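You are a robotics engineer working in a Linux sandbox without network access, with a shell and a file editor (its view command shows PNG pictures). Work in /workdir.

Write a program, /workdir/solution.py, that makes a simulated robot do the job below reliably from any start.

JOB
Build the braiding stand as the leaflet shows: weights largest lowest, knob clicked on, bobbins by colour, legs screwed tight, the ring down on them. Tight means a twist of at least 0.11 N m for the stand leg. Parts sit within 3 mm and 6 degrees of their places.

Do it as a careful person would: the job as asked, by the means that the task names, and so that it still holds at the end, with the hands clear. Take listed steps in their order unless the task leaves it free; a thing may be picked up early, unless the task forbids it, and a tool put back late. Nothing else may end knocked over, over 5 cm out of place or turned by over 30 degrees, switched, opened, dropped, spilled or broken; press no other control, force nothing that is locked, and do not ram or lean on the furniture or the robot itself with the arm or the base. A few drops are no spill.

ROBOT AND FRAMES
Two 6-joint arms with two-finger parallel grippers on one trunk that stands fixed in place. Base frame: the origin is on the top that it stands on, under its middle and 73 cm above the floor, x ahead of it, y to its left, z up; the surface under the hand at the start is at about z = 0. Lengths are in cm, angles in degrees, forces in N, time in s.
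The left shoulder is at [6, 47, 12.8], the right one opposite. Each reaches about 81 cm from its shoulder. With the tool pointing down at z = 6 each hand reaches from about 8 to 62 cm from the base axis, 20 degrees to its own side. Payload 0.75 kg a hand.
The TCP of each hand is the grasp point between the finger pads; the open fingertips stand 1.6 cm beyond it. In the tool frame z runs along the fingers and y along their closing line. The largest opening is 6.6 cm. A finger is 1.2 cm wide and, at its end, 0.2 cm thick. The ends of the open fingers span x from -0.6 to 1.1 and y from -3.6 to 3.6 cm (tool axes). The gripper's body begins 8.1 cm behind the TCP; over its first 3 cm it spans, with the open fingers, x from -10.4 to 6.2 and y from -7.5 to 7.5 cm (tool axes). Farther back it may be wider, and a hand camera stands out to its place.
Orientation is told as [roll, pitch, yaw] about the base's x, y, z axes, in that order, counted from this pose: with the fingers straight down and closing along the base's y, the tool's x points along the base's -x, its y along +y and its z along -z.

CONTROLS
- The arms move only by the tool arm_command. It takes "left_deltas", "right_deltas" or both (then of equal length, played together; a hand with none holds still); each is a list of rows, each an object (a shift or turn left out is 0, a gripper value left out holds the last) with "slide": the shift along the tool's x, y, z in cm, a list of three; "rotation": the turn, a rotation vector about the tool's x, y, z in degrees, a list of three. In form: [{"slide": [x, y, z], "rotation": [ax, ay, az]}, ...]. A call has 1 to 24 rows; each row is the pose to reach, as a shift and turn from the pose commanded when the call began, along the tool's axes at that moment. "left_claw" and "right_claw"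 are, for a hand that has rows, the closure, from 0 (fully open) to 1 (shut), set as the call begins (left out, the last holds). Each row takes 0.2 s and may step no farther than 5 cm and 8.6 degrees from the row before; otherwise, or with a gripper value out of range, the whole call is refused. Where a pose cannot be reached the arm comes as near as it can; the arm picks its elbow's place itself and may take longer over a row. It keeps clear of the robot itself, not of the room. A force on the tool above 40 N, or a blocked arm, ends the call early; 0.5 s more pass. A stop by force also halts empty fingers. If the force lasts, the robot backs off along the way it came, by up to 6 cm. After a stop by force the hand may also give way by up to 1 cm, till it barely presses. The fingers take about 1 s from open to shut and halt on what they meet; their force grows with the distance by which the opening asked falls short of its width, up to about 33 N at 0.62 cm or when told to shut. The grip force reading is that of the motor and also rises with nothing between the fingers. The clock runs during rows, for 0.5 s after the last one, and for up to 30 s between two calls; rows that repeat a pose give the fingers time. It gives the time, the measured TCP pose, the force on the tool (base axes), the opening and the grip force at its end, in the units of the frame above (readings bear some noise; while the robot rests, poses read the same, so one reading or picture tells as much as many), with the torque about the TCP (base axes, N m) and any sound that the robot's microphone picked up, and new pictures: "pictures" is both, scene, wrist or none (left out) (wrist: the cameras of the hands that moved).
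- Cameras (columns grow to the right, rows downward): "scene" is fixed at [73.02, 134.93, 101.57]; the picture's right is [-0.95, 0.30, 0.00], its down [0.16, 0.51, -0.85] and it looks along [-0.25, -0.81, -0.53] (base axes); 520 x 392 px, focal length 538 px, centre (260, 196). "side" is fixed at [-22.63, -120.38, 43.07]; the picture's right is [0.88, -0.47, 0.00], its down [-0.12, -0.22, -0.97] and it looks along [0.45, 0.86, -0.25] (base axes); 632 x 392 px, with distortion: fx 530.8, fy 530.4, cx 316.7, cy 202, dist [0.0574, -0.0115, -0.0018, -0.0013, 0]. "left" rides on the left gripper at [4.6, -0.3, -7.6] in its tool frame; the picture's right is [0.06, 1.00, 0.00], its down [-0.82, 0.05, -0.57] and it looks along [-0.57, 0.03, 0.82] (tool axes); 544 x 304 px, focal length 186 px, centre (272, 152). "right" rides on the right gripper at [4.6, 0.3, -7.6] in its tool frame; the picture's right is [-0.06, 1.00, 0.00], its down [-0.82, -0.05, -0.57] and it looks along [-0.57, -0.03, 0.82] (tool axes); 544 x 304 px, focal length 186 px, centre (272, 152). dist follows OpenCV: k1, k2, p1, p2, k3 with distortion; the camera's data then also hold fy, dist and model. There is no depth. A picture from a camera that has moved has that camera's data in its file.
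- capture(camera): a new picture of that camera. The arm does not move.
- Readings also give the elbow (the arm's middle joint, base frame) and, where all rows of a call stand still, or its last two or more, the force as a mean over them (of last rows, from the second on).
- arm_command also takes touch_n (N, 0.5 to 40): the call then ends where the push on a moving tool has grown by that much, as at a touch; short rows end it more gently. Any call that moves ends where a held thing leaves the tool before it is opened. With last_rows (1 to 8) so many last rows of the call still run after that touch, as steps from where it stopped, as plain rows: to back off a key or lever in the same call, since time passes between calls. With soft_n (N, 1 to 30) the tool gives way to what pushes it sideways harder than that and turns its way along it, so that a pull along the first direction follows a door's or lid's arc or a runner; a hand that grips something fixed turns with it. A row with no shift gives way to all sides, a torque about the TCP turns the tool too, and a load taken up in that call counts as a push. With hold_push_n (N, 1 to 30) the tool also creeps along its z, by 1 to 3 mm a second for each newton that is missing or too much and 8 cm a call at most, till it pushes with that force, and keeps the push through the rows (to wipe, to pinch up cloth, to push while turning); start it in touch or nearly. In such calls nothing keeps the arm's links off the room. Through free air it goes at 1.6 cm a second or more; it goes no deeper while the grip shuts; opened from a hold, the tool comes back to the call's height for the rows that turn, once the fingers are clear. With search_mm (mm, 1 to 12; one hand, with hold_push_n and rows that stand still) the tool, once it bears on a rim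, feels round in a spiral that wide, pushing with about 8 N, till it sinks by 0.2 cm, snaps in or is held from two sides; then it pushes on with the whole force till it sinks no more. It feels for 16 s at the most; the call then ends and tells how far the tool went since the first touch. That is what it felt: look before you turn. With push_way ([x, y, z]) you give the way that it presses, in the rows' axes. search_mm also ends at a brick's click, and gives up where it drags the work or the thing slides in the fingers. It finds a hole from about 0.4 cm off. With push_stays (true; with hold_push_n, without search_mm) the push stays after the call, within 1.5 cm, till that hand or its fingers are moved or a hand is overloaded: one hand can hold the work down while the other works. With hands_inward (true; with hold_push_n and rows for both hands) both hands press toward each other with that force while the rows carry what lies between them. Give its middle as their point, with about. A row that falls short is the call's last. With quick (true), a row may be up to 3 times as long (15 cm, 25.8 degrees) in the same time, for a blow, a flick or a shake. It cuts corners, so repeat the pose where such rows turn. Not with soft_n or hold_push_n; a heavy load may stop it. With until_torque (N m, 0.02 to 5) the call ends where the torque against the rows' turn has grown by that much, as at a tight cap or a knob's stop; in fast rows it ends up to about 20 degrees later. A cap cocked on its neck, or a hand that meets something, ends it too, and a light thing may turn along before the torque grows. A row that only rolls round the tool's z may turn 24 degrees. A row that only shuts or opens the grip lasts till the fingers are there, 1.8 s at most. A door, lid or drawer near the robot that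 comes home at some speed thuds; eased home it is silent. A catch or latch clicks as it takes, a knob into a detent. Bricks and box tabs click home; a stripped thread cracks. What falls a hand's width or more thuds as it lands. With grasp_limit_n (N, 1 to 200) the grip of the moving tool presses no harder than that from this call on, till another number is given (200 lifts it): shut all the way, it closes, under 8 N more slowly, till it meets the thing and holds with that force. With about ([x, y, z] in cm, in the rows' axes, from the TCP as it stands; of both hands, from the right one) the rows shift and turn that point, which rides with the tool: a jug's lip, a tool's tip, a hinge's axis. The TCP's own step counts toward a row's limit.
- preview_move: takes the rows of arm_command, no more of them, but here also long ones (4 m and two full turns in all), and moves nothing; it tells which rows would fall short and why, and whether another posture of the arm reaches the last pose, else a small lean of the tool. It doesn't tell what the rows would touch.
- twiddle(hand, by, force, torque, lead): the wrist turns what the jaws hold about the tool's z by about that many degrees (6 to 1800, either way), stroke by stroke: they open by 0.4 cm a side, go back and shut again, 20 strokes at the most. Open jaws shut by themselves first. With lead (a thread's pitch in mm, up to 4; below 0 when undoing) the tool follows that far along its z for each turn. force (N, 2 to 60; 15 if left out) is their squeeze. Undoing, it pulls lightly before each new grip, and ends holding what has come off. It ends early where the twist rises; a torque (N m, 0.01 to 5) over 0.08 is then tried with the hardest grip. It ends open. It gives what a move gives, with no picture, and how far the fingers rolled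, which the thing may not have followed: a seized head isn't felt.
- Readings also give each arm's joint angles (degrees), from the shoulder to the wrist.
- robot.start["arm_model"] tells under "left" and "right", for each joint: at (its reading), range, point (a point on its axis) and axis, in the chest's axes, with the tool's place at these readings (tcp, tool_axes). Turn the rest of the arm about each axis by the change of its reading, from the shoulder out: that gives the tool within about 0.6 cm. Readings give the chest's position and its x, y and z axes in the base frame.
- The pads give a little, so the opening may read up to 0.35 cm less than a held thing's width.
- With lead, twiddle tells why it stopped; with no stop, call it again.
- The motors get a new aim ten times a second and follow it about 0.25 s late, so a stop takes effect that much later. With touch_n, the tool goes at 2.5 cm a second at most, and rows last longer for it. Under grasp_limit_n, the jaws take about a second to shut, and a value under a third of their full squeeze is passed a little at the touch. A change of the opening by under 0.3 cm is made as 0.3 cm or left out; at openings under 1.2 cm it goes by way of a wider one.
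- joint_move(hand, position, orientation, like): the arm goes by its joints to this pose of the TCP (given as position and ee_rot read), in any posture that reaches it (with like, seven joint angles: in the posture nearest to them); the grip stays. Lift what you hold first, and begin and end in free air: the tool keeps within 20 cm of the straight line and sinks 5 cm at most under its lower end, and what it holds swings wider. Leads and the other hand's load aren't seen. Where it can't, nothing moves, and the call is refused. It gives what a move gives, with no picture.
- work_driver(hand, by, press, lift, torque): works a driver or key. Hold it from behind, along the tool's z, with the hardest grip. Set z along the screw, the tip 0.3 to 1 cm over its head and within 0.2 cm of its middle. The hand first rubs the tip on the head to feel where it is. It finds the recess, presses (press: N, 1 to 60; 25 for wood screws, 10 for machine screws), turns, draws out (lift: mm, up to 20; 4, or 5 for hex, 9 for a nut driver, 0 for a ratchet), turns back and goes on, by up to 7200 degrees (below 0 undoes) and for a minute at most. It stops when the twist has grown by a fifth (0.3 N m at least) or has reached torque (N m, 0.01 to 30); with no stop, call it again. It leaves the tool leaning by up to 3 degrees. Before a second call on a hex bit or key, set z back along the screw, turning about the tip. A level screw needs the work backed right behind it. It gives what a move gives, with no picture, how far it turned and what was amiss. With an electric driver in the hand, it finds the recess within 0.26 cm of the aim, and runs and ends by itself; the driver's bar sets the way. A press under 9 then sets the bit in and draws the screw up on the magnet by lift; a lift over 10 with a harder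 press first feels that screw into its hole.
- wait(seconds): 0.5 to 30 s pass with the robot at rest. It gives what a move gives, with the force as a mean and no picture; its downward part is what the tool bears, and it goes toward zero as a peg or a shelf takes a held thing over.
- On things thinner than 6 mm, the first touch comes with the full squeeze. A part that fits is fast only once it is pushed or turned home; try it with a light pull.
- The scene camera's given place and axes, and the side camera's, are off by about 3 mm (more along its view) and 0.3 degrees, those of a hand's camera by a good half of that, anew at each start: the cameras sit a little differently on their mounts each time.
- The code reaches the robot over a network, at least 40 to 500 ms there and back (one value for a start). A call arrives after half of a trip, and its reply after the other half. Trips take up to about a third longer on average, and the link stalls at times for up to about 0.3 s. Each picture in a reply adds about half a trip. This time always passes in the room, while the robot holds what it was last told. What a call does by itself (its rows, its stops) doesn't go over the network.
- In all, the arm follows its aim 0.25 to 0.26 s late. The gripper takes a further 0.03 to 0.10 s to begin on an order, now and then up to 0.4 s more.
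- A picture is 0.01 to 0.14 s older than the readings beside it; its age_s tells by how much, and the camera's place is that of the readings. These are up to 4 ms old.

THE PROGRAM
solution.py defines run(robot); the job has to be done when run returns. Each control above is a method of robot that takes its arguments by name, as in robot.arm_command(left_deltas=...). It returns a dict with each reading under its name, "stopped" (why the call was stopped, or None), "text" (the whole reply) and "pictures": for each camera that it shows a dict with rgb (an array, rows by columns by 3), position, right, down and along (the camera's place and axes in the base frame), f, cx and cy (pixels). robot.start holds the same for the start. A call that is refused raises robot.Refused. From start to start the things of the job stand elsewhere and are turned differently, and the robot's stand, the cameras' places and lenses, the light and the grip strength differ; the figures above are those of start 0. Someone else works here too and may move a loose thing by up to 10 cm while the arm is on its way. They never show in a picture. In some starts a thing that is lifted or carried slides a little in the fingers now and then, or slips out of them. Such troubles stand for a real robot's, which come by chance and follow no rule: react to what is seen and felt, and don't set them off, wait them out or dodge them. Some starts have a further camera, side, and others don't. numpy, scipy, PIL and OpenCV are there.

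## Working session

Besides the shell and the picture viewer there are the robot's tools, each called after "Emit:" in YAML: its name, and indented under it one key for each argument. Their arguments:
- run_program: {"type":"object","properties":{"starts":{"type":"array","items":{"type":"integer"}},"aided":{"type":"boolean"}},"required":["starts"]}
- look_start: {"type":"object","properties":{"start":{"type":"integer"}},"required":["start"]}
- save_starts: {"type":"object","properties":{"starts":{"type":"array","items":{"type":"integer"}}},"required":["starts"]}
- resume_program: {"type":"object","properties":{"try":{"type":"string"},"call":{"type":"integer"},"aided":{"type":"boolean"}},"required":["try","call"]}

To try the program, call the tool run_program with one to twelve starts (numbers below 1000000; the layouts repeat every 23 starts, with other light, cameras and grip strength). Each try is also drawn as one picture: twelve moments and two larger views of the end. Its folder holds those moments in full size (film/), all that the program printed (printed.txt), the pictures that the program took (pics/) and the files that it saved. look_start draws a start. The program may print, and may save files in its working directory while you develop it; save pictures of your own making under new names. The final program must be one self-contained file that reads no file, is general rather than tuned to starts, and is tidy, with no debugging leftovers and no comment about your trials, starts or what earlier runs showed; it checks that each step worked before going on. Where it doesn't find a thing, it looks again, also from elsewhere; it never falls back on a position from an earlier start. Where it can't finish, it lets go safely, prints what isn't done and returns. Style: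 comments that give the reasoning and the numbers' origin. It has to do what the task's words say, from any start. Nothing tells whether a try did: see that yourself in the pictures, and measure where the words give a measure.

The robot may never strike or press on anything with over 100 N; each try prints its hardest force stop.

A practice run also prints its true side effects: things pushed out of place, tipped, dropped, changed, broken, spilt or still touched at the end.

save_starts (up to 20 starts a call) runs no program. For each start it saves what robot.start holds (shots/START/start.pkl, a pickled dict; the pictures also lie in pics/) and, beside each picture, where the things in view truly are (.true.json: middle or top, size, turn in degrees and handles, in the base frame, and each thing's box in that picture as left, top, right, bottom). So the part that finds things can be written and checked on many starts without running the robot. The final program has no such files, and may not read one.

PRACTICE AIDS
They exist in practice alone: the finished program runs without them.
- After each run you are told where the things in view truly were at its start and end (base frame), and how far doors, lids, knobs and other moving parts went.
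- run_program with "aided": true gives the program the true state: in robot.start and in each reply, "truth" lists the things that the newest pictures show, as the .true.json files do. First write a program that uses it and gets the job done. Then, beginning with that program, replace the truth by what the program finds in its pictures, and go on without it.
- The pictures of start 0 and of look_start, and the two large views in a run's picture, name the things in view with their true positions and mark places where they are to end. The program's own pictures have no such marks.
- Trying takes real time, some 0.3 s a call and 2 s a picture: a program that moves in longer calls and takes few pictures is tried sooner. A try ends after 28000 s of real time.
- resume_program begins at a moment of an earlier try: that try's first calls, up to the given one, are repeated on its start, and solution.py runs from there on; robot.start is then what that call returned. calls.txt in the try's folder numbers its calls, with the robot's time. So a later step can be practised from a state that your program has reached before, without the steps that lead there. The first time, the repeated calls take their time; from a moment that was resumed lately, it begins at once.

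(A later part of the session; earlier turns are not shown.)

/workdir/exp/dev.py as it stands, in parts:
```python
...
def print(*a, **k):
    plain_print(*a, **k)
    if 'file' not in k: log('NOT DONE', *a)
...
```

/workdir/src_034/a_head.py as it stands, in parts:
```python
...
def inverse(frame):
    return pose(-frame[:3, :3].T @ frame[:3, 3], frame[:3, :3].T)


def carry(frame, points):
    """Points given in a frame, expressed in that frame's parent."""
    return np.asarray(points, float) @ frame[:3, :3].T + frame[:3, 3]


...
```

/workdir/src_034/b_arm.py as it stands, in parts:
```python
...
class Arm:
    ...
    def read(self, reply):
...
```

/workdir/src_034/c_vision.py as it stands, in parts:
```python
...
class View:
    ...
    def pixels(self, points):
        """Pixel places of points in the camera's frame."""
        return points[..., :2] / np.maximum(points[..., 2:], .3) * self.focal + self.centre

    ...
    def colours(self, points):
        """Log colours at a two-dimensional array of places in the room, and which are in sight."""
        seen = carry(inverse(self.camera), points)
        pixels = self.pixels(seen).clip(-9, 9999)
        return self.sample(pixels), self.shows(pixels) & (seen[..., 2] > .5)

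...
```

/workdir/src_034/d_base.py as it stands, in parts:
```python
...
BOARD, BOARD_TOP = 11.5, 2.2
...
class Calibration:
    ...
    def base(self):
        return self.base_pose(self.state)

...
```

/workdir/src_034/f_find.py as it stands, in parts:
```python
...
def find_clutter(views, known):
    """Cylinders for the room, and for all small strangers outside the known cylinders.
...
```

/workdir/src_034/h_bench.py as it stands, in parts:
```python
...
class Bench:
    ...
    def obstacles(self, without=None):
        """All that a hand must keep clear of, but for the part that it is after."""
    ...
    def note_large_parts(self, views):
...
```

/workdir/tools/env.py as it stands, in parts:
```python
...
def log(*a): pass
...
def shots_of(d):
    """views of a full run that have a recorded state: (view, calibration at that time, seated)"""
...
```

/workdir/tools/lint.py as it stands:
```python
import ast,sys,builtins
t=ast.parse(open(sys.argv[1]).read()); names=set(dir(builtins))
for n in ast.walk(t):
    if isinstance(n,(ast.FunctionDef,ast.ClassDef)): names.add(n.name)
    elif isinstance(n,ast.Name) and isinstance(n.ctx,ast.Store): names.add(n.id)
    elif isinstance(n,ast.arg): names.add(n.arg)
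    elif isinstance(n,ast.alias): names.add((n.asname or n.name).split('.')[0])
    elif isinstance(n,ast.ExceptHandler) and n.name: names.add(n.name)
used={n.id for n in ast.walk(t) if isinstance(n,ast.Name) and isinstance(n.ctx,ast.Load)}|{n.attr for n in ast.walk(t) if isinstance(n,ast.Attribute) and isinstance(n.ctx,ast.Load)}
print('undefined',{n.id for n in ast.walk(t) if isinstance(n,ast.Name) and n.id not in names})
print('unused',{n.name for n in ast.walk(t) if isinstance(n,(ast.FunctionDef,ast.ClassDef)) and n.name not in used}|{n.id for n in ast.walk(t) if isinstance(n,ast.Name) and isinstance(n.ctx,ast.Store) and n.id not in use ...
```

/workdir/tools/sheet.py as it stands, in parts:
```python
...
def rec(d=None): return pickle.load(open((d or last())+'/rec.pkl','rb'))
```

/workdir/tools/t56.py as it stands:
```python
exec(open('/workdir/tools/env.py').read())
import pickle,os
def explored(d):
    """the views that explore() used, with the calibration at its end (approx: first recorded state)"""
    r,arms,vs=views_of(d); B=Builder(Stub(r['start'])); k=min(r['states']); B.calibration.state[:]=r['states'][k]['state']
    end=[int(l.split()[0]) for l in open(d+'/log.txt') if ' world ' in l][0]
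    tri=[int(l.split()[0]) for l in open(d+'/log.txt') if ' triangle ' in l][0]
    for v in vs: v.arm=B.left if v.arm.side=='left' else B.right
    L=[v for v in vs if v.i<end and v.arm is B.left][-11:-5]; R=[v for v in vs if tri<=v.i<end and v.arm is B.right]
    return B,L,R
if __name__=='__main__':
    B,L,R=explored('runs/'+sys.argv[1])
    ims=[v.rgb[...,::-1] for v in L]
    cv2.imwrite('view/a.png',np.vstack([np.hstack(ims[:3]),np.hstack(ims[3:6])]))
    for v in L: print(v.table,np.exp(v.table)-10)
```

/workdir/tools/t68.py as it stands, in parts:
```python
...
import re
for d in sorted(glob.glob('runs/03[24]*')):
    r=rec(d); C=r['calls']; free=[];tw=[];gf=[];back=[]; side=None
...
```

View /workdir/view/a.png

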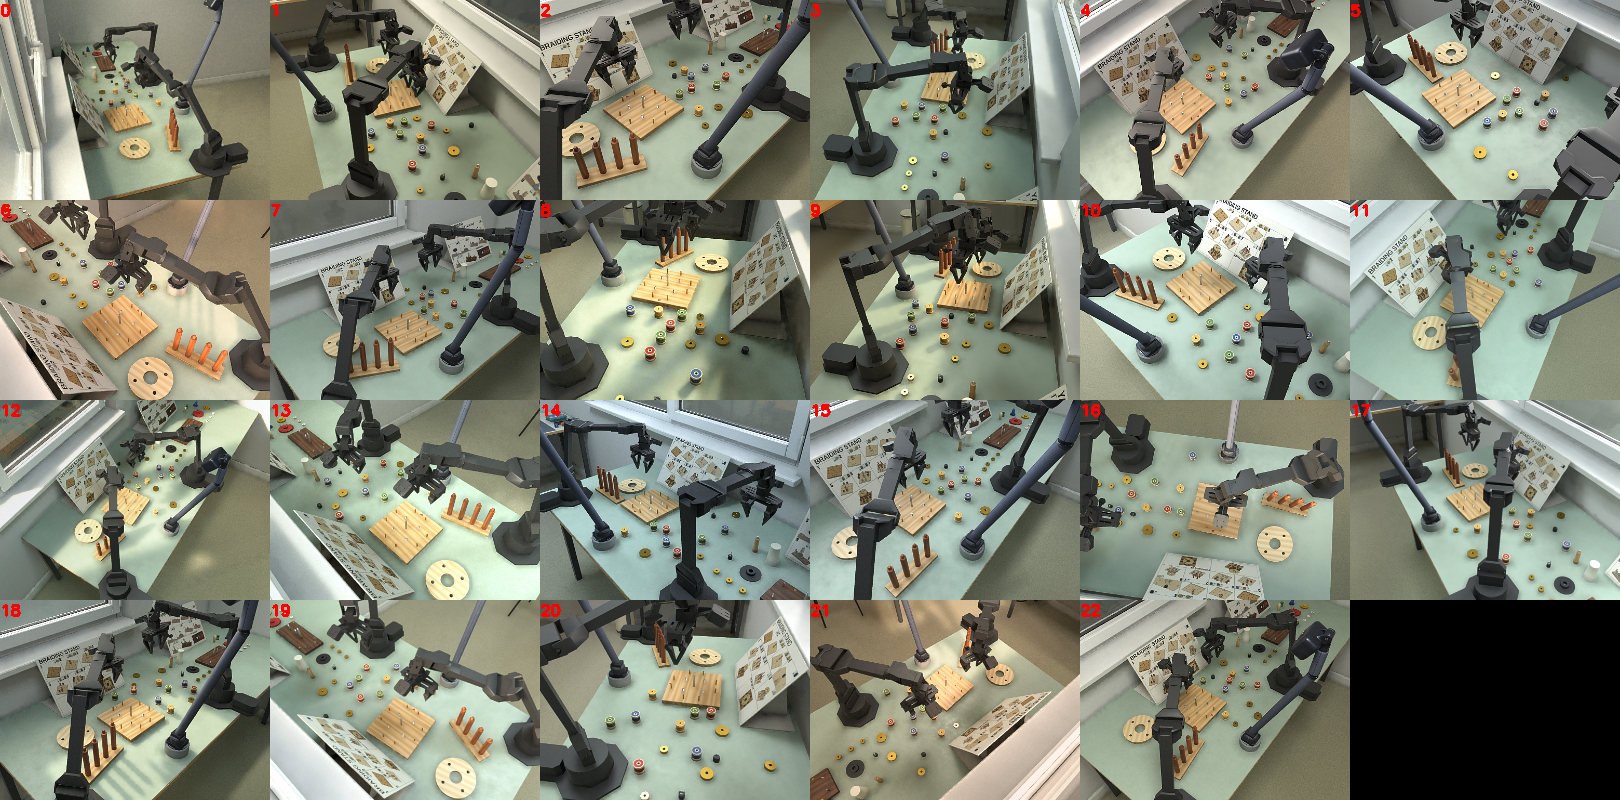

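View /workdir/runs/034_start116/film.png

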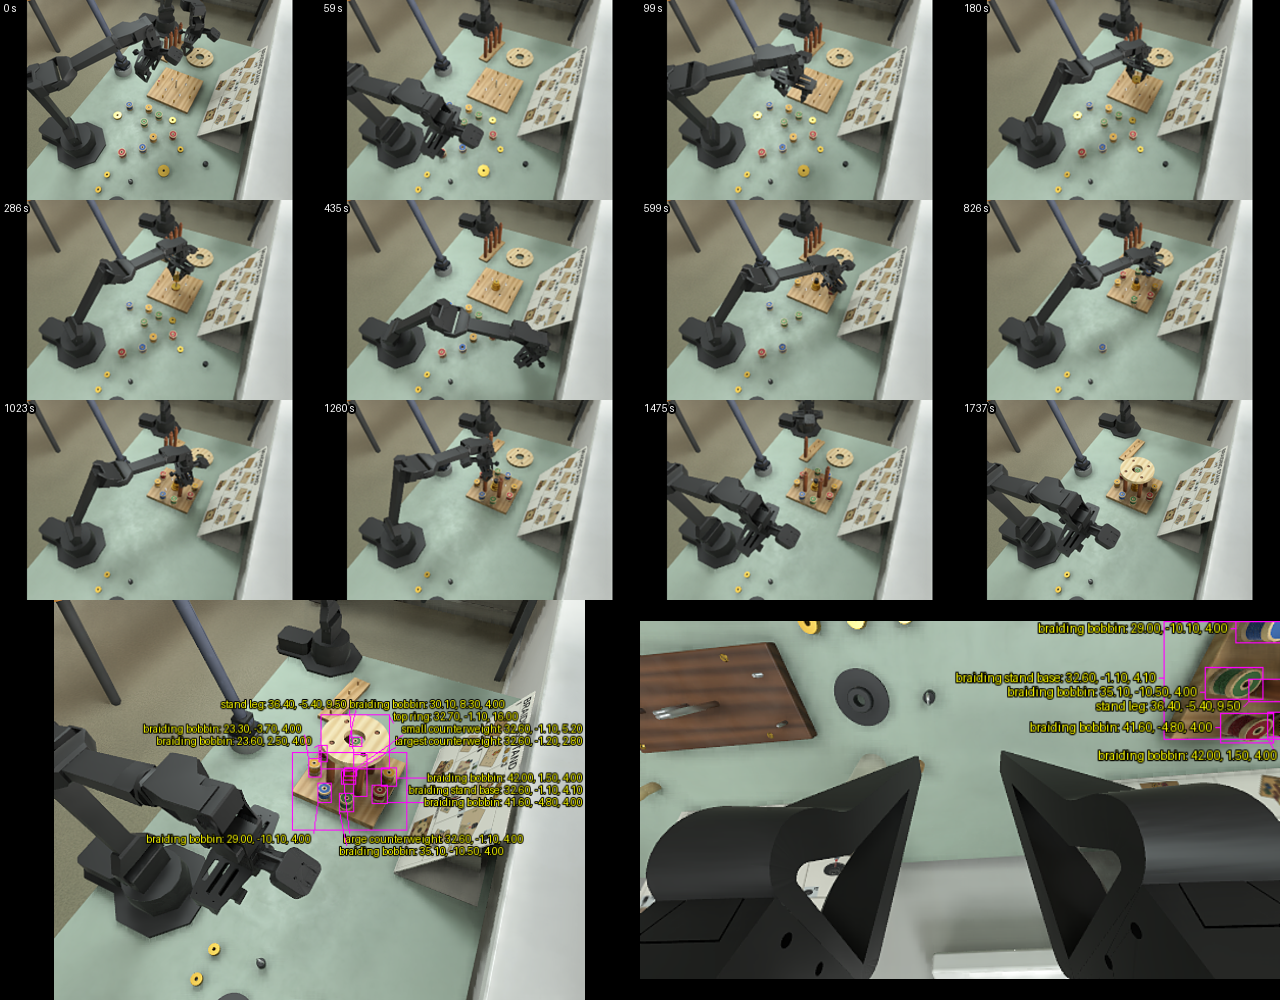

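```bash
cd /workdir && cat > tools/t70.py <<'E'
exec(open('/workdir/tools/t56.py').read().split("\nif __name__")[0])
import multiprocessing as mp
def plane(d):
    B,L,R=explored(d); B.note_large_parts(L); B.ceiling=None
    room,_=find_clutter(R+L,np.vstack([B.obstacles(),(*B.base[:2,3],BOARD,0)])); leaf=room[room[:,2]==1]
    return leaf[:,0].min(),(leaf[:,1].max()+leaf[:,1].min())/2
def rect(d,u=(21,-21),w=(30,0),res=.06,top=2):
    x0,y0=plane(d); th=np.radians(58)
    U,W=np.meshgrid(np.arange(u[0],u[1],-res),np.arange(w[0],w[1],-res)); P=np.dstack([x0+W*np.cos(th),y0+U,W*np.sin(th)])
    c=[]
    for v,C,s in shots_of(d):
        col,seen=v.colours(P[::20,::20])
        px=v.pixels(carry(inverse(v.camera),P[[0,0,-1,-1],[0,-1,-1,0]])); area=cv2.contourArea(px.astype(np.float32))
        if seen.mean()>.5: col,sn=v.colours(P); c.append((min(area,1e5)*seen.mean()**12,(np.exp(col)-10).clip(0,255).astype(np.uint8)[...,::-1]))
        c=sorted(c,key=lambda t:-t[0])[:top]
    return [i for _,i in c] or [np.zeros(P.shape,np.uint8)]
if __name__=='__main__':
    cv2.imwrite('view/a.png',np.hstack(rect('runs/034_start115')+rect('runs/034_start116',top=1)))
E
python3 tools/t70.py
```

```text
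(no output)
```

View /workdir/view/a.png

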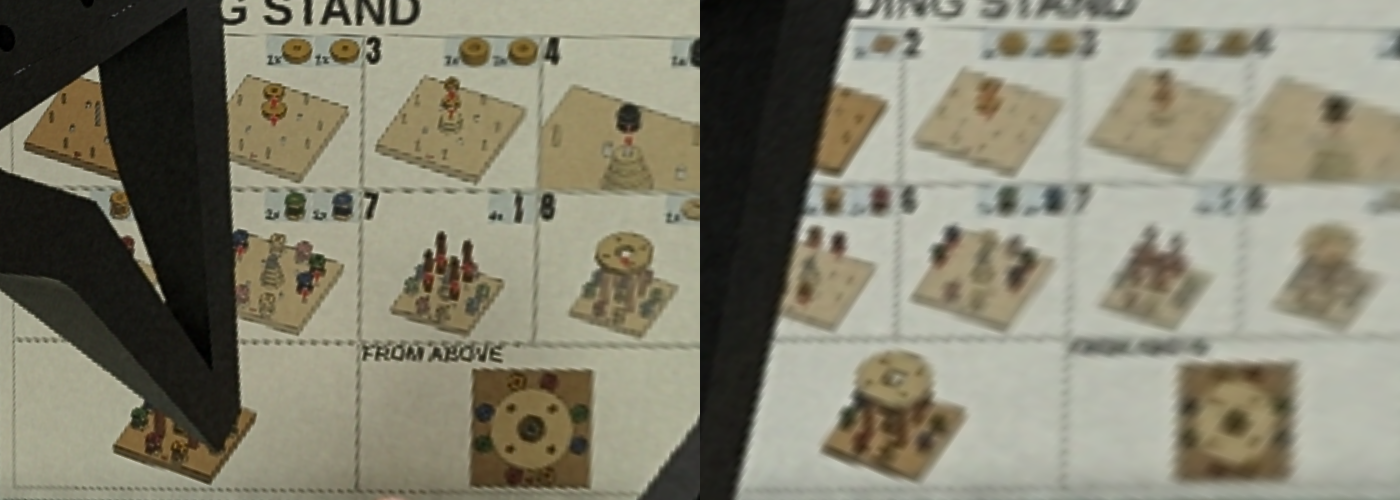

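```bash
cd /workdir && cat > tools/t71.py <<'E'
exec(open('/workdir/tools/t70.py').read().split("\nif __name__")[0])
def work(d):
    im=rect(d,(-5.5,-16.5),(10.5,-.5),.042,1)[0].copy(); im=(im*(235/np.percentile(im.reshape(-1,3),90,axis=0))).clip(0,255).astype(np.uint8); cv2.putText(im,str(int(d.split('start')[1])%23),(0,20),0,.7,(255,0,0),2); return im
if __name__=='__main__':
    ds=sorted(sorted(glob.glob('runs/03[24]*'))[1:],key=lambda d:int(d.split('start')[1])%23)
    with mp.Pool(2) as p: ims=p.map(work,ds)
    ims.append(ims[0]*0); cv2.imwrite('view/a.png',np.vstack([np.hstack(ims[k:k+6]) for k in range(0,24,6)]))
E
python3 tools/t71.py; grep -n "PIN" src/d_base.py | head
```

```text
6:ROD_TOP, PIN_TOP, STUD_TOP = 8.2, 4.4, 3.6
8:PINS = np.array([rot_z(90 * k)[:2, :2] @ at for k in range(4) for at in ([3.1, -9.21], [9.21, -3.1])])
9:PIN_COLOURS = ['yellow', 'blue', 'green', 'red'] * 2    # the leaflet, anticlockwise from the triangle
25:            + [(.25, PIN_TOP, at, .6 * WARMER - .5 * BRIGHT) for at in PINS]
```

View /workdir/view/a.png

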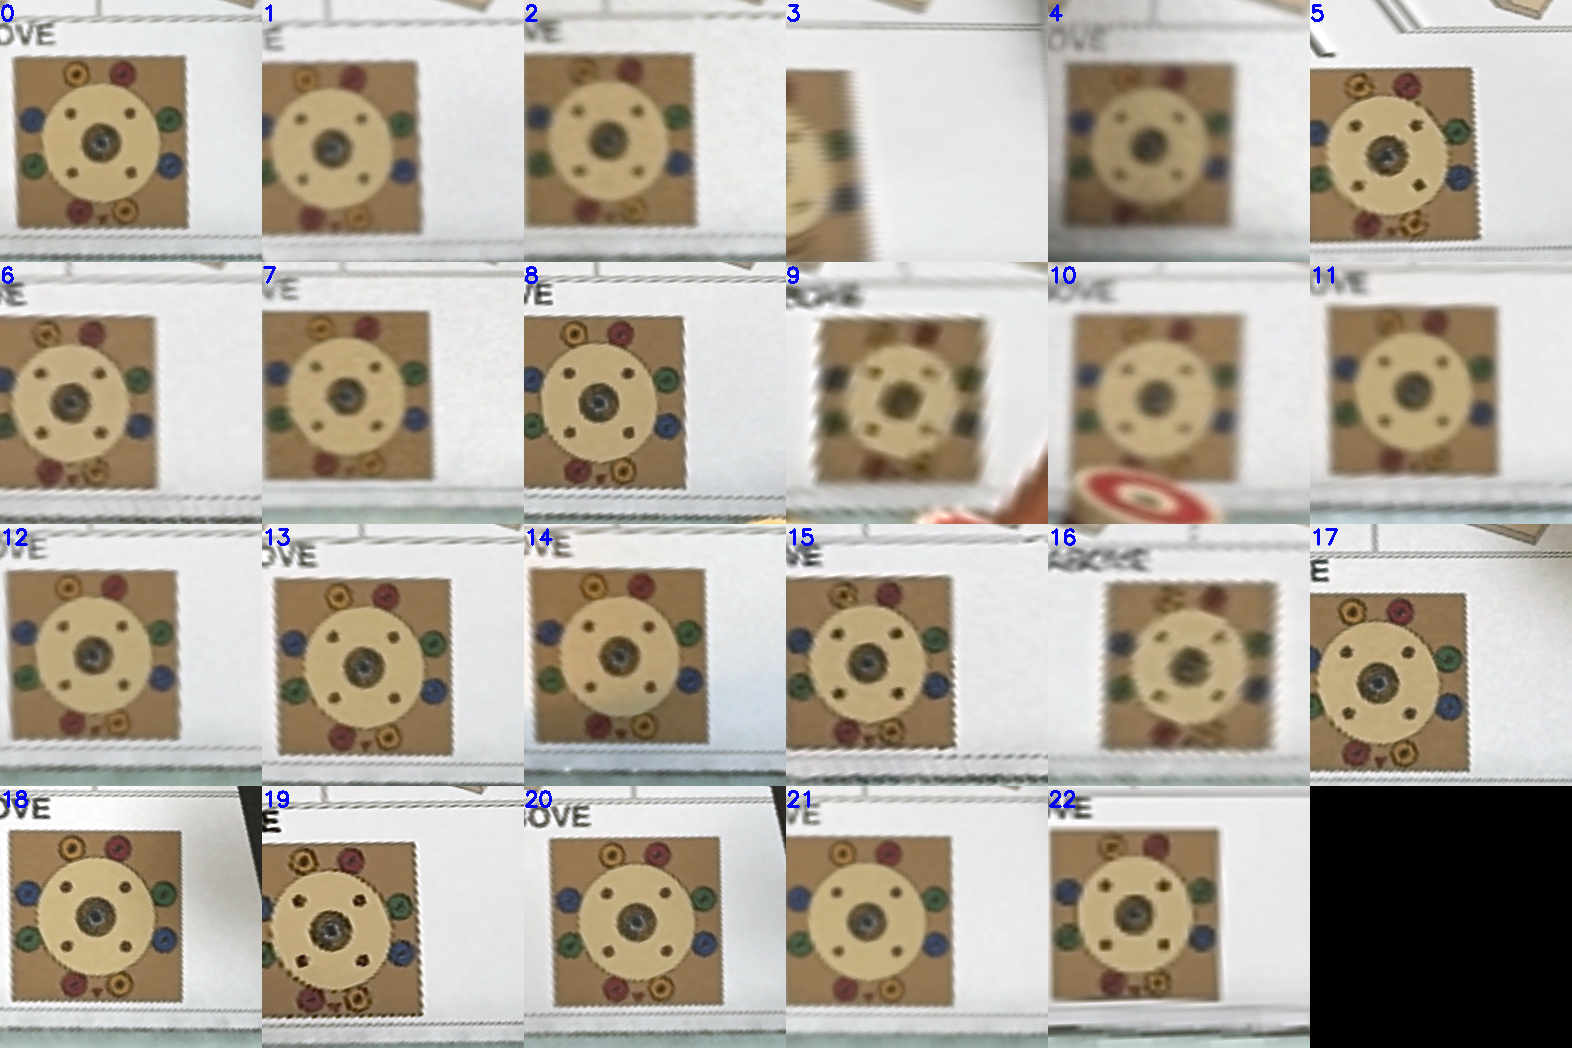

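```bash
cd /workdir && python3 - <<'E'
exec(open('/workdir/tools/env.py').read())
for d in sorted(glob.glob('runs/02[1-9]*')+glob.glob('runs/03[0-4]*')):
    try: L=open(d+'/log.txt').read().split('\n')
    except: continue
    g=None
    for l in L:
        if 'INSTALL' in l: kind=l.split('INSTALL')[1].split('[')[0]
        if ' grip ' in l and 'FAIL' not in l: g=int(l.split()[0])
        if 'FAILURE' in l and 'left the' in l and 'stopped' in l:
            r=rec(d); C=r['calls']; i=int(l.split()[0])-1; side='left' if 'left arm' in l else 'right'
            print(d[5:],kind,'calls since grip',i+1-g,'t %.1f'%(C[i][2]['time']-C[g-1][2]['time']),'from',C[g-1][2][side+'_position'],'at',C[i][2][side+'_position'],C[i][2].get('heard'))
E
```

```text
025_start53  small weight  calls since grip 2 t 5.0 from [44.09, -19.49, 2.05] at [30.62, -3.68, 12.44] None
025_start54  small weight  calls since grip 2 t 5.1 from [39.61, -30.14, 1.69] at [34.68, -11.98, 10.31] None
025_start55  yellow bobbin  calls since grip 1 t 2.5 from [15.14, -11.18, 3.82] at [15.08, -10.98, 7.43] None
025_start58  largest weight  calls since grip 1 t 2.0 from [7.71, -17.43, 1.54] at [7.67, -17.34, 5.62] None
025_start59  largest weight  calls since grip 1 t 2.4 from [41.5, -29.11, 2.52] at [41.46, -29.02, 6.82] None
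029_start12  smallest weight  calls since grip 2 t 4.0 from [42.57, -18.36, 2.08] at [39.62, -9.56, 9.77] None
029_start12  smallest weight  calls since grip 2 t 5.4 from [37.65, -14.06, 2.26] at [36.76, -10.89, 9.34] None
030_start71  large weight  calls since grip 2 t 4.3 from [51.96, -34.93, 2.1] at [49.69, -23.44, 9.42] None
030_start71  large weight  calls since grip 2 t 4.7 from [51.33, -30.12, 1.97] at [45.83, -15.09, 10.77] None
032_start105  largest weight  calls since grip 1 t 2.2 from [41.56, -29.33, 2.37] at [41.52, -29.32, 6.63] None
032_start108  ring  calls since grip 1 t 2.3 from [38.73, 21.94, 2.0] at [38.71, 22.02, 6.27] None
034_start113  ring  calls since grip 1 t 2.3 from [37.34, 35.02, 2.2] at [37.51, 35.11, 6.48] None
034_start116  large weight  calls since grip 1 t 2.4 from [13.56, -28.54, 1.98] at [13.64, -28.58, 6.09] None
```

```bash
cd /workdir && ls && wc -l src/*.py solution.py && cat tools/final.sh && python3 tools/lint.py solution.py
```

```text
exp
final_034.py
old
pics
runs
shots
solution.py
src
src_031
src_032
src_034
start0
tools
view
   110 src/a_head.py
   282 src/b_arm.py
   285 src/c_vision.py
   105 src/d_base.py
   130 src/e_parts.py
   293 src/f_find.py
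   155 src/g_plan.py
   292 src/h_bench.py
   488 src/i_build.py
  2106 solution.py
  4246 total
#!/bin/bash
# builds the final solution.py: the sources without their debug lines
cd /workdir; cat src/[a-y]_*.py | grep -v '#D$' | python3 -c "
import sys,re
s=sys.stdin.read()
s=re.sub(r'\n{4,}','\n\n\n',s).rstrip()+'\n'
open('solution.py','w').write(s)"
python3 tools/lint.py solution.py; awk 'length>120{n++}END{print n" lines over 120"}' solution.py; wc -l solution.py
undefined set()
unused {'_', '__init__', 'run'}
```

```bash
cd /workdir && sed -n 1,520p solution.py
```

```text
"""Builds the braiding stand with two soft, friction-bound arms.

Lengths are in cm and angles in degrees. A "pose" is a 4 x 4 matrix.
"""
from contextlib import suppress
from functools import cached_property
from itertools import product

import cv2
import numpy as np
from scipy.spatial.distance import cdist
from scipy.spatial.transform import Rotation

# ---------------------------------------------------------------- geometry

UP = np.array([0., 0., 1.])
TOOL_DOWN = np.diag([-1., 1., -1.])     # the tool's axes at roll = pitch = yaw = 0
norm = np.linalg.norm


def turn(vector):
    """Rotation matrix of a rotation vector."""
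    return cv2.Rodrigues(np.radians(np.asarray(vector, float)))[0]


def turn_of(matrix):
    """Rotation vector of a rotation matrix."""
    return Rotation.from_matrix(matrix).as_rotvec(degrees=True)


def rot_y(angle):
    c, s = np.cos(np.radians(angle)), np.sin(np.radians(angle))
    return np.array([[c, 0, s], [0, 1, 0], [-s, 0, c]])


def rot_z(angle):
    c, s = np.cos(np.radians(angle)), np.sin(np.radians(angle))
    return np.array([[c, -s, 0], [s, c, 0], [0, 0, 1]])


def pose(place=(0, 0, 0), axes=np.eye(3)):
    result = np.eye(4)
    result[:3, :3], result[:3, 3] = axes, place
    return result


def inverse(frame):
    return pose(-frame[:3, :3].T @ frame[:3, 3], frame[:3, :3].T)


def carry(frame, points):
    """Points given in a frame, expressed in that frame's parent."""
    return np.asarray(points, float) @ frame[:3, :3].T + frame[:3, 3]


def displaced(frame, change):
    """The frame shifted by change[:3] and turned about its own origin by change[3:]."""
    return pose(frame[:3, 3] + change[:3], turn(change[3:]) @ frame[:3, :3])


def difference(frame, reference):
    """The change that `displaced` needs to get from reference to frame."""
    return np.r_[frame[:3, 3] - reference[:3, 3], turn_of(frame[:3, :3] @ reference[:3, :3].T)]


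def raised(frame, height):
    return pose(frame[:3, 3] + height * UP, frame[:3, :3])


def tool_axes(yaw, lean=0.):
    """Fingers down, closing line level, the tips leaning toward `yaw` by `lean`."""
    return rot_z(yaw) @ rot_y(-lean) @ TOOL_DOWN


def bearing(vector):
    return np.degrees(np.arctan2(vector[1], vector[0]))


def tilt_of(frame):
    """The angle between a frame's z axis and the upright."""
    return np.degrees(np.arccos(np.clip(frame[2, 2], -1, 1)))


def heading(angle):
    return rot_z(angle)[:, 0]


def wrap(angle, period=360.):
    return (angle + period / 2) % period - period / 2


def lathe(profile, at=(0, 0, 0), sides=40):
    """Corners of an upright solid of revolution with the given (radius, height) profile."""
    angles = np.arange(sides) * 2 * np.pi / sides
    return np.vstack([np.c_[r * np.cos(angles), r * np.sin(angles), np.full(sides, z)]
                      for r, z in profile]) + at


def box(xs, ys, zs):
    return np.array([[x, y, z] for x in xs for y in ys for z in zs], float)


class Failure(Exception):
    """A step did not work, and may be tried again; the message says which."""


class GivenUp(Exception):
    """A step did not work in all its tries."""


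# ---------------------------------------------------------------- the arm

class Arm:
    """Kinematics and friction-aware motion of one arm.

    Joint vectors are (waist, shoulder, elbow, forearm roll, wrist pitch, tool roll) as the motors
    read them. The hand truly lies elsewhere; `errors` holds what Calibration has learnt of that.
    """

    LOW = np.array([-170, -100, 19, -100, 12, -168])    # inside the joint ranges, and clear of the
    HIGH = np.array([170, 67, 165, 100, 122, 168])      # stretched elbow and the straight wrist
    # Half the band in which an aim can move without its joint following, from slow ramps.
    FRICTION = np.array([.14, .75, .42, .17, .28, .08])

    def __init__(self, robot, side):
        self.robot, self.side = robot, side
        self.mirror = np.array([1, 1, 1, 1, 1, 1] if side == 'right' else [-1, 1, 1, -1, 1, -1])
        model = robot.start['arm_model'][side]
        points = np.array(model['point'])
        self.shoulder = points[1] + robot.start['chest position']
        upper = points[3] - points[1]
        self.upper = norm(upper)
        self.forearm = norm(points[5] - points[3])
        self.hand = norm(model['tcp'] - points[5])
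        # The elbow is offset, so the upper arm leans by this much at a shoulder reading of zero.
        outward = heading(model['at'][0] * self.mirror[0])
        self.crook = np.degrees(np.arctan2(upper @ outward, upper[2])) - model['at'][1]
        self.errors = np.zeros(15)
        self.heard = ''
        self.read(robot.start)
        self.mount = inverse(self.read_pose) @ camera_pose(robot.start['pictures'][side])
        self.aim = self.q.copy()
        self.aim_known = True
        self.middle = np.zeros(6)           # of each joint's friction band, as aim minus reading
        self.middle_doubt = np.full(6, .3)  # its variance
        self.load = self.held = None        # the kind of part in the fingers, and its pose in the tool

    def chain(self, q):
        """The tool's pose for these joint angles, and its derivative by them."""
        waist = rot_z(q[0])
        forearm = waist @ rot_y(q[1] + q[2])
        rolled = forearm @ rot_z(q[3])
        axes = rolled @ rot_y(q[4]) @ rot_z(q[5])
        elbow = self.shoulder + self.upper * (waist @ rot_y(q[1] + self.crook))[:, 2]
        wrist = elbow + self.forearm * forearm[:, 2]
        tcp = wrist + self.hand * axes[:, 2]
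        spin = np.array([UP, waist[:, 1], waist[:, 1], forearm[:, 2], rolled[:, 1], axes[:, 2]])
        lever = tcp - np.array([self.shoulder, self.shoulder, elbow, wrist, wrist, wrist])
        return pose(tcp, axes), np.vstack([np.radians(np.cross(spin, lever)).T, spin.T])

    def angles(self, tool):
        """Elbow-up joint angles for a pose; beyond reach, those of the stretched arm."""
        span = tool[:3, 3] - self.hand * tool[:3, 2] - self.shoulder
        a, b = self.upper, self.forearm
        bend = np.arccos(np.clip((span @ span - a * a - b * b) / (2 * a * b), -1, 1))
        lean = (np.arctan2(norm(span[:2]), span[2])
                - np.arctan2(b * np.sin(bend), a + b * np.cos(bend)))
        q = [bearing(span), np.degrees(lean) - self.crook, np.degrees(bend) + self.crook]
        rest = (rot_z(q[0]) @ rot_y(q[1] + q[2])).T @ tool[:3, :3]
        return np.array(q + [bearing(rest[:, 2]), np.degrees(np.arccos(np.clip(rest[2, 2], -1, 1))),
                             bearing([-rest[2, 0], rest[2, 1]])])

    def joint_errors(self, q, errors):
        """True minus read joint angles: an offset each, and sag that grows with the lever."""
        lever = -self.chain(q)[1][2]
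        return errors[:6] + lever * np.array([0, errors[6], errors[7], 0, errors[8], 0])

    def tool(self, q=None, errors=None):
        """Where the tool truly is at these readings."""
        q = self.q if q is None else q
        errors = self.errors if errors is None else errors
        return self.chain(q + self.joint_errors(q, errors))[0]

    def lens(self, errors=None):
        """The camera's true pose in the tool's frame."""
        return displaced(self.mount, (self.errors if errors is None else errors)[9:])

    def readings_for(self, tool):
        """The readings at which the tool truly has this pose."""
        q = self.angles(tool)
        return q - self.joint_errors(q, self.errors)

    def margin(self, tool):
        """Degrees left to the nearest joint limit at this pose; below zero it is out of reach."""
        q = self.readings_for(tool)
        return min((q - self.LOW).min(), (self.HIGH - q).min())

    def refined(self, q, read_pose):
        """Joint readings (rounded to 0.1 degree) sharpened by a finer reading of the pose."""
        at, jacobian = self.chain(q)
        weight = 1 / np.array([.012, .012, .012, .04, .04, .04])
        rows = np.vstack([jacobian * weight[:, None], np.eye(6) / .04])
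        wanted = np.r_[difference(read_pose, at) * weight, np.zeros(6)]
        return q + np.linalg.lstsq(rows, wanted, rcond=None)[0]

    def read(self, reply):
        side = self.side
        axes = Rotation.from_euler('xyz', reply[side + '_ee_rot'], degrees=True).as_matrix()
        self.read_pose = pose(reply[side + '_position'], axes @ TOOL_DOWN)
        joints = np.delete(reply[side + '_joint angles'], 2) * self.mirror
        self.q = self.refined(joints, self.read_pose)
        self.width = reply[side + '_grip_width']
        self.force = np.array(reply[side + '_contact_force'])
        self.heard += str(reply.get('heard') or '')
        self.reply = reply

    def rows_between(self, before, aim):
        """A row may step 5 cm and 8.6 degrees, or 24 degrees if it only rolls."""
        step, joints = difference(self.chain(aim)[0], self.chain(before)[0]), abs(aim - before)
        if norm(step[:3]) < 4.8 and joints.max() < 23 and (norm(step[3:]) < 8.3 or not joints[:5].any()):
            return [aim]
        half = (before + aim) / 2
        return self.rows_between(before, half) + self.rows_between(half, aim)

    def send(self, aims, **options):
        """Plays a list of joint aims in as many rows and calls as that takes."""
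        rows = [row for before, aim in zip([self.aim] + aims, aims) for row in self.rows_between(before, aim)]
        while rows:
            # Rotation vectors are ambiguous at half a turn, so a call stays under that.
            count = max(1, sum(abs(row[5] - self.aim[5]) < 170 for row in rows[:24]))
            batch, rows = rows[:count], rows[count:]
            back = inverse(self.chain(self.aim)[0])
            steps = [back @ self.chain(q)[0] for q in batch]
            deltas = [{'slide': s[:3, 3].round(4).tolist(), 'rotation': turn_of(s[:3, :3]).round(4).tolist()}
                      for s in steps]
            self.read(self.robot.arm_command(**{self.side + '_deltas': deltas}, **options))
            self.aim = batch[-1].copy()
            if 'out of reach' in self.reply['text']:
                self.aim, self.aim_known = self.q + self.middle, False
                raise Failure(f'the {self.side} arm fell short of a pose')
            if self.reply['stopped']:       # the robot then takes the measured pose as its aim
                self.aim, self.aim_known = self.q.copy(), False
                if 'until_torque' in options:
                    return
                raise Failure(f"the {self.side} arm was stopped: {self.reply['stopped']}")

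    def follow(self, path, free=True):
        """Moves through a list of joint readings; `free` says that nothing is in touch.

        Each aim leads its reading by the friction in the direction of travel, so all joints set
        off together and the tool keeps to the path. Joints that stay rest mid-band.
        """
        start, aims = self.q.copy(), []
        way = np.zeros(6)
        for before, q in zip([start] + path[:-1], path):
            way = np.where(abs(q - before) > .02, np.sign(q - before), way)
            aims.append(q + self.middle + way * self.FRICTION)
        self.send(aims)
        # The arm's weight shifts the bands as it moves, by about a degree in 50 cm.
        self.middle_doubt += (.02 * norm(self.chain(self.q)[0][:3, 3] - self.chain(start)[0][:3, 3])) ** 2
        if free:
            self.learn_bands(way, abs(self.q - start) > .2)

    def learn_bands(self, way, moved):
        """Where a joint came to rest in free air tells where its friction band now lies."""
        self.middle_doubt += .07 ** 2
        # The motors' aim scatters by about 0.07 cm at the tool, which is much for a stretched elbow.
        scatter = .07 * norm(np.linalg.pinv(self.chain(self.q)[1])[:, :3], axis=1)
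        gain = moved * self.middle_doubt / (self.middle_doubt + .12 ** 2 + scatter ** 2)
        self.middle += gain * (self.aim - self.q - way * self.FRICTION - self.middle)
        self.middle_doubt *= 1 - gain

    def relax(self):
        """Takes the push off whatever the tool touches."""
        self.send([self.q + self.middle] * 2)

    def renew_aim(self):
        """After a stop the robot's aim is known only roughly; joint_move gives it an exact one."""
        if not self.aim_known:
            self.aim = self.q + self.middle
            at = self.chain(self.aim)[0]
            angles = Rotation.from_matrix(at[:3, :3] @ TOOL_DOWN).as_euler('xyz', degrees=True)
            with suppress(self.robot.Refused):
                self.read(self.robot.joint_move(hand=self.side, position=at[:3, 3].tolist(),
                                                orientation=angles.tolist(),
                                                like=self.reply[self.side + '_joint angles']))
                self.aim_known = True

    def tour(self, stops, pace=3.5, free=True):
        """Moves through joint readings at up to `pace` cm a row, easing in and out."""
        fine = np.vstack([np.linspace(a, b, 6, endpoint=False) for a, b in zip([self.q] + stops, stops)]
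                         + stops[-1:])
        poses = [self.chain(q)[0] for q in fine]
        steps = np.array([difference(b, a) for a, b in zip(poses, poses[1:])])
        rows = np.maximum(norm(steps[:, :3], axis=1) / pace, norm(steps[:, 3:], axis=1) / 7.5)
        rows = np.r_[0, np.cumsum(rows + 1e-6)]
        count = int(rows[-1] * np.pi / 2) + 1       # the easing's peak speed is pi / 2 of its mean
        times = rows[-1] * (1 - np.cos(np.pi * np.arange(1, count + 1) / count)) / 2
        self.follow(list(np.array([np.interp(times, rows, joint) for joint in fine.T]).T), free)

    def straight(self, goal, pace=2., free=True):
        start = self.tool()
        change = difference(goal, start)
        self.tour([self.readings_for(displaced(start, change * t)) for t in (.25, .5, .75, 1)], pace, free)

    def slopes_at(self, point):
        """Where a point of the tool is, and how it and the tool's yaw change with each joint."""
        tool, jacobian = self.tool(), self.chain(self.q + self.joint_errors(self.q, self.errors))[1]
        swing = np.radians(np.cross(jacobian[3:].T, tool[:3, :3] @ point)).T
        return carry(tool, point), np.vstack([jacobian[:3] + swing, jacobian[5]])

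    def nudge(self, rise, free=False):
        """Raises or lowers the tool by the shoulder alone: the other joints stick, so it cannot stray."""
        change = rise / self.chain(self.q)[1][2, 1]
        way, start, aim = np.sign(change), self.q[1], self.aim.copy()
        edge = self.q[1] + self.middle[1] + way * self.FRICTION[1]
        aim[1] = way * max(way * edge, way * aim[1]) + change
        self.send(list(np.linspace(self.aim, aim, 3 + int(abs(aim[1] - self.aim[1]) / .4))[1:]))
        if free and abs(self.q[1] - start) > .2:
            self.learn_bands(way, np.eye(6)[1])

    def dither(self, change):
        """Shakes the wrist's three joints to rest at changed readings.

        From rest these joints stick and then jump by half a degree. A dying shake lands within
        0.15 degrees instead, and mid-band, where they stay put while the shoulder moves.
        """
        wrist = np.array([0, 0, 0, 1, 1, .5])
        waist, middle = self.q[0], self.q + np.r_[0, 0, 0, change] + self.middle
        self.send([middle + wrist * swing for swing in (1.2, 1.2, -.9, -.9, .6, .6, -.35, -.35, 0)])
        # The waist should have stayed; if it crept along, its aim lay beyond its band.
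        crept = np.sign(self.q[0] - waist) * (abs(self.q[0] - waist) > .08)
        self.middle_doubt[0] += (self.q[0] - waist) ** 2
        self.learn_bands(crept * np.eye(6)[0], np.array([abs(crept), 0, 1, 1, 1, 1]))

    def poise(self, goal, point, gap, slack):
        """Hovers `gap` over a goal, so that a nudge down lands a point of the tool within `slack`."""
        target, shaken, coarse = carry(goal, point), False, 0
        for round_ in range(14):
            here, slopes = self.slopes_at(point)
            over = here[2] - target[2]
            miss = (target - here + slopes[:3, 1] / slopes[2, 1] * over)[:2]
            if max(norm(miss), norm(difference(goal, self.tool())[3:5]) / 8) > .4 + .1 * coarse:
                self.follow([self.readings_for(goal) + np.eye(6)[1] * gap / slopes[2, 1]])
                shaken, coarse = False, coarse + 1
            elif not -.3 < over - gap < .4:
                self.nudge(gap - over, free=True)
            elif norm(miss) > slack + .012 * round_ or not shaken:
                yaw = difference(goal, self.tool())[5]
                self.dither(np.linalg.solve(slopes[[0, 1, 3], 3:], [*miss, yaw]).clip(-4, 4))
                shaken = True
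            else:
                return

    def sink(self, point, height):
        """Nudges down till a point of the tool is under a height or bears on something.

        Two nudges without headway press with about 10 N; a part slides in the fingers at 20 N.
        """
        level, stalls = self.slopes_at(point)[0][2], 0
        while level > height and stalls < 2:
            self.nudge(-.3)
            before, level = level, self.slopes_at(point)[0][2]
            stalls = 2 if self.force[2] > 20 else stalls + 1 if before - level < .07 else 0
        return level <= height

    def press(self, force):
        """Presses harder, some 4 N a nudge, till a catch snaps or the force is reached."""
        with suppress(Failure):     # the robot's own stop at 40 N may end it too
            for _ in range(8):
                if 'snap' not in self.heard and self.force[2] < force:
                    self.nudge(-.3)

    def grip(self, width):
        """Opens or shuts to a width; zero squeezes with the full force."""
        width = min(width, OPEN)
        if abs(self.width - width) > .15 or width == 0:
            rows = 3 + int(abs(self.width - width) * .8)
            self.send([self.aim] * rows, **{self.side + '_claw': 1 - width / OPEN})

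    def has_lost_load(self):
        return self.width < self.load.width - .9 or 'left the tool' in str(self.reply['stopped'])

    def look(self):
        picture = self.robot.capture(camera=self.side)['pictures'][self.side]
        self.q = self.refined(self.q, camera_pose(picture) @ inverse(self.mount))
        return View(picture, self)


# ---------------------------------------------------------------- seeing

OPEN = 6.6      # the fingers' largest opening
TIP = 1.6       # the fingertips beyond the TCP
GAMMA = 2.2     # of the pictures' encoding

# Directions in log colour. Ratios of channels hardly change with shade or exposure.
BRIGHT = np.ones(3) / 3
REDDER = np.array([1., -1., 0.])    # legs and red marks against wood
WARMER = np.array([1., 0., -1.])    # brass against wood, wood against steel
WOODEN = (REDDER + WARMER) / 2      # wood against the green table, also where the sun bleaches it
GREYER = np.array([.5, -1., .5])    # paper and dark plastic against the green table
ANY = np.zeros(3)                   # any change, where the background is not known


def camera_pose(picture):
    axes = np.c_[picture['right'], picture['down'], picture['along']]
    return pose(picture['position'], Rotation.from_matrix(axes).as_matrix())


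def grid(height, xs=(-4, 74), ys=(-70, 56), step=.5):
    """A level grid of places; by default all of the table that the arms can reach."""
    x, y = np.meshgrid(np.arange(*xs, step), np.arange(*ys, step), indexing='ij')
    return np.dstack([x, y, np.full(x.shape, height)])


def finger_solids(width):
    """Blade and knuckle of both fingers in the tool's frame, traced in the hand's own pictures."""
    blade = np.vstack([box((-.65, .65), (0, .25), (TIP + .1,)), box((-1.75, 1.75), (2.3,), (-3.5,)),
                       box((-2.2, 2.8), (.25,), (-5,)), box((-2,), (.3, 2.6), (-7,))])
    knuckle = box((1, 2.9), (.25, 2.7), (-5.05, -7))
    return [(solid + [0, width / 2, 0]) * [1, sign, 1] for solid in (blade, knuckle) for sign in (-1, 1)]


def in_front(frame, corners):
    """The corners of what is left of a convex solid when it is cut off 1.5 cm before the camera."""
    depth = carry(frame, corners)[:, 2] - 1.5
    front = depth > 0
    share = (depth[front, None] / (depth[front, None] - depth[~front]))[..., None]
    cuts = corners[front, None] + share * (corners[~front] - corners[front, None])
    return np.vstack([corners[front], cuts.reshape(-1, 3)])


class Piece:
    """A convex solid, or a flat mark on one, whose outline a picture should show.

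    `colour` is the direction in log colour that is higher inside than outside, by `least` or more;
    without it the piece only hides others. `trust` weighs its edge points.
    """

    def __init__(self, corners, colour=None, least=.08, trust=1., layer=0, fine=False, facing=0):
        self.corners, self.colour, self.least, self.trust = corners, colour, least, trust
        self.layer = layer      # -1: lies under all else, 0: ordered by distance, 1: a mark on top
        self.fine = fine        # too close to another edge to be told from it at a distance
        self.facing = facing    # a mark shows only from above (1) or from below (-1)
        self.middle = corners.mean(0)


class View:
    """A hand camera's picture, with the arm's readings at that moment."""

    def __init__(self, picture, arm):
        self.arm, self.q, self.width = arm, arm.q.copy(), arm.width
        self.rgb, self.focal = picture['rgb'], picture['f']
        self.centre = np.array([picture['cx'], picture['cy']]) - .5
        self.log = np.log(self.rgb.astype(np.float32) + 10)     # the offset tames noise in the dark
        self.hidden = np.zeros(self.rgb.shape[:2], np.uint8)
        for solid in finger_solids(arm.width):
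            self.paint(self.hidden, carry(inverse(arm.lens()), solid), 4)
        self.fingers = self.hidden.copy()
        if arm.load:
            self.hide(arm.load, arm.tool() @ arm.held, 7)

    @property
    def camera(self):
        return self.arm.tool(self.q) @ self.arm.lens()

    def pixels(self, points):
        """Pixel places of points in the camera's frame."""
        return points[..., :2] / np.maximum(points[..., 2:], .3) * self.focal + self.centre

    def span(self, length, place):
        """A length at a place in the room, in pixels; at least 2."""
        return max(2, length * self.focal / norm(place - self.camera[:3, 3]))

    def has_in_sight(self, place, radius):
        """Whether a level circle lies in the picture, clear of the fingers and near enough to be told."""
        return self.colours(lathe([(radius, 0)], place, 8)[None])[1].all() and norm(self.camera[:3, 3] - place) < 45

    def paint(self, mask, corners, margin):
        """Marks a convex solid, given in the camera's frame, in a mask."""
        corners = in_front(np.eye(4), corners)
        if len(corners) > 2:
            hull = cv2.convexHull(self.pixels(corners).clip(-5e3, 5e3).round().astype(np.int32))
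            cv2.fillConvexPoly(mask, hull, 1)
            cv2.polylines(mask, [hull], True, 1, 2 * margin)

    def shows(self, pixels, hidden=None):
        """Which of these pixels lie in the picture and clear of the fingers."""
        hidden = self.hidden if hidden is None else hidden
        at = pixels.round().astype(int)
        inside = ((at > 1) & (at < np.array(hidden.shape[::-1]) - 2)).all(-1)
        inside[inside] = hidden[at[inside][:, 1], at[inside][:, 0]] == 0
        return inside

    def sample(self, pixels):
        """Log colours at a two-dimensional array of pixel places."""
        return cv2.remap(self.log, pixels.astype(np.float32), None, cv2.INTER_LINEAR,
                         borderMode=cv2.BORDER_REPLICATE)

    def colours(self, points):
        """Log colours at a two-dimensional array of places in the room, and which are in sight."""
        seen = carry(inverse(self.camera), points)
        pixels = self.pixels(seen).clip(-9, 9999)
        return self.sample(pixels), self.shows(pixels) & (seen[..., 2] > .5)

    @cached_property
    def table(self):
        """The table's log colour: that of the greener half of the ground in sight."""
        ground, seen = self.colours(grid(0, (5, 55), (-55, 45), 1.))
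        ground = ground[seen] if seen.any() else np.zeros((1, 3))
        return np.median(ground[ground @ REDDER <= np.median(ground @ REDDER)], axis=0)

    def tints(self, points):
        """Like `colours`, but counted from the table's colour."""
        colours, seen = self.colours(points)
        return colours - self.table, seen

    @cached_property
    def bare(self):
        """A mask of the pixels that show bare table."""
```

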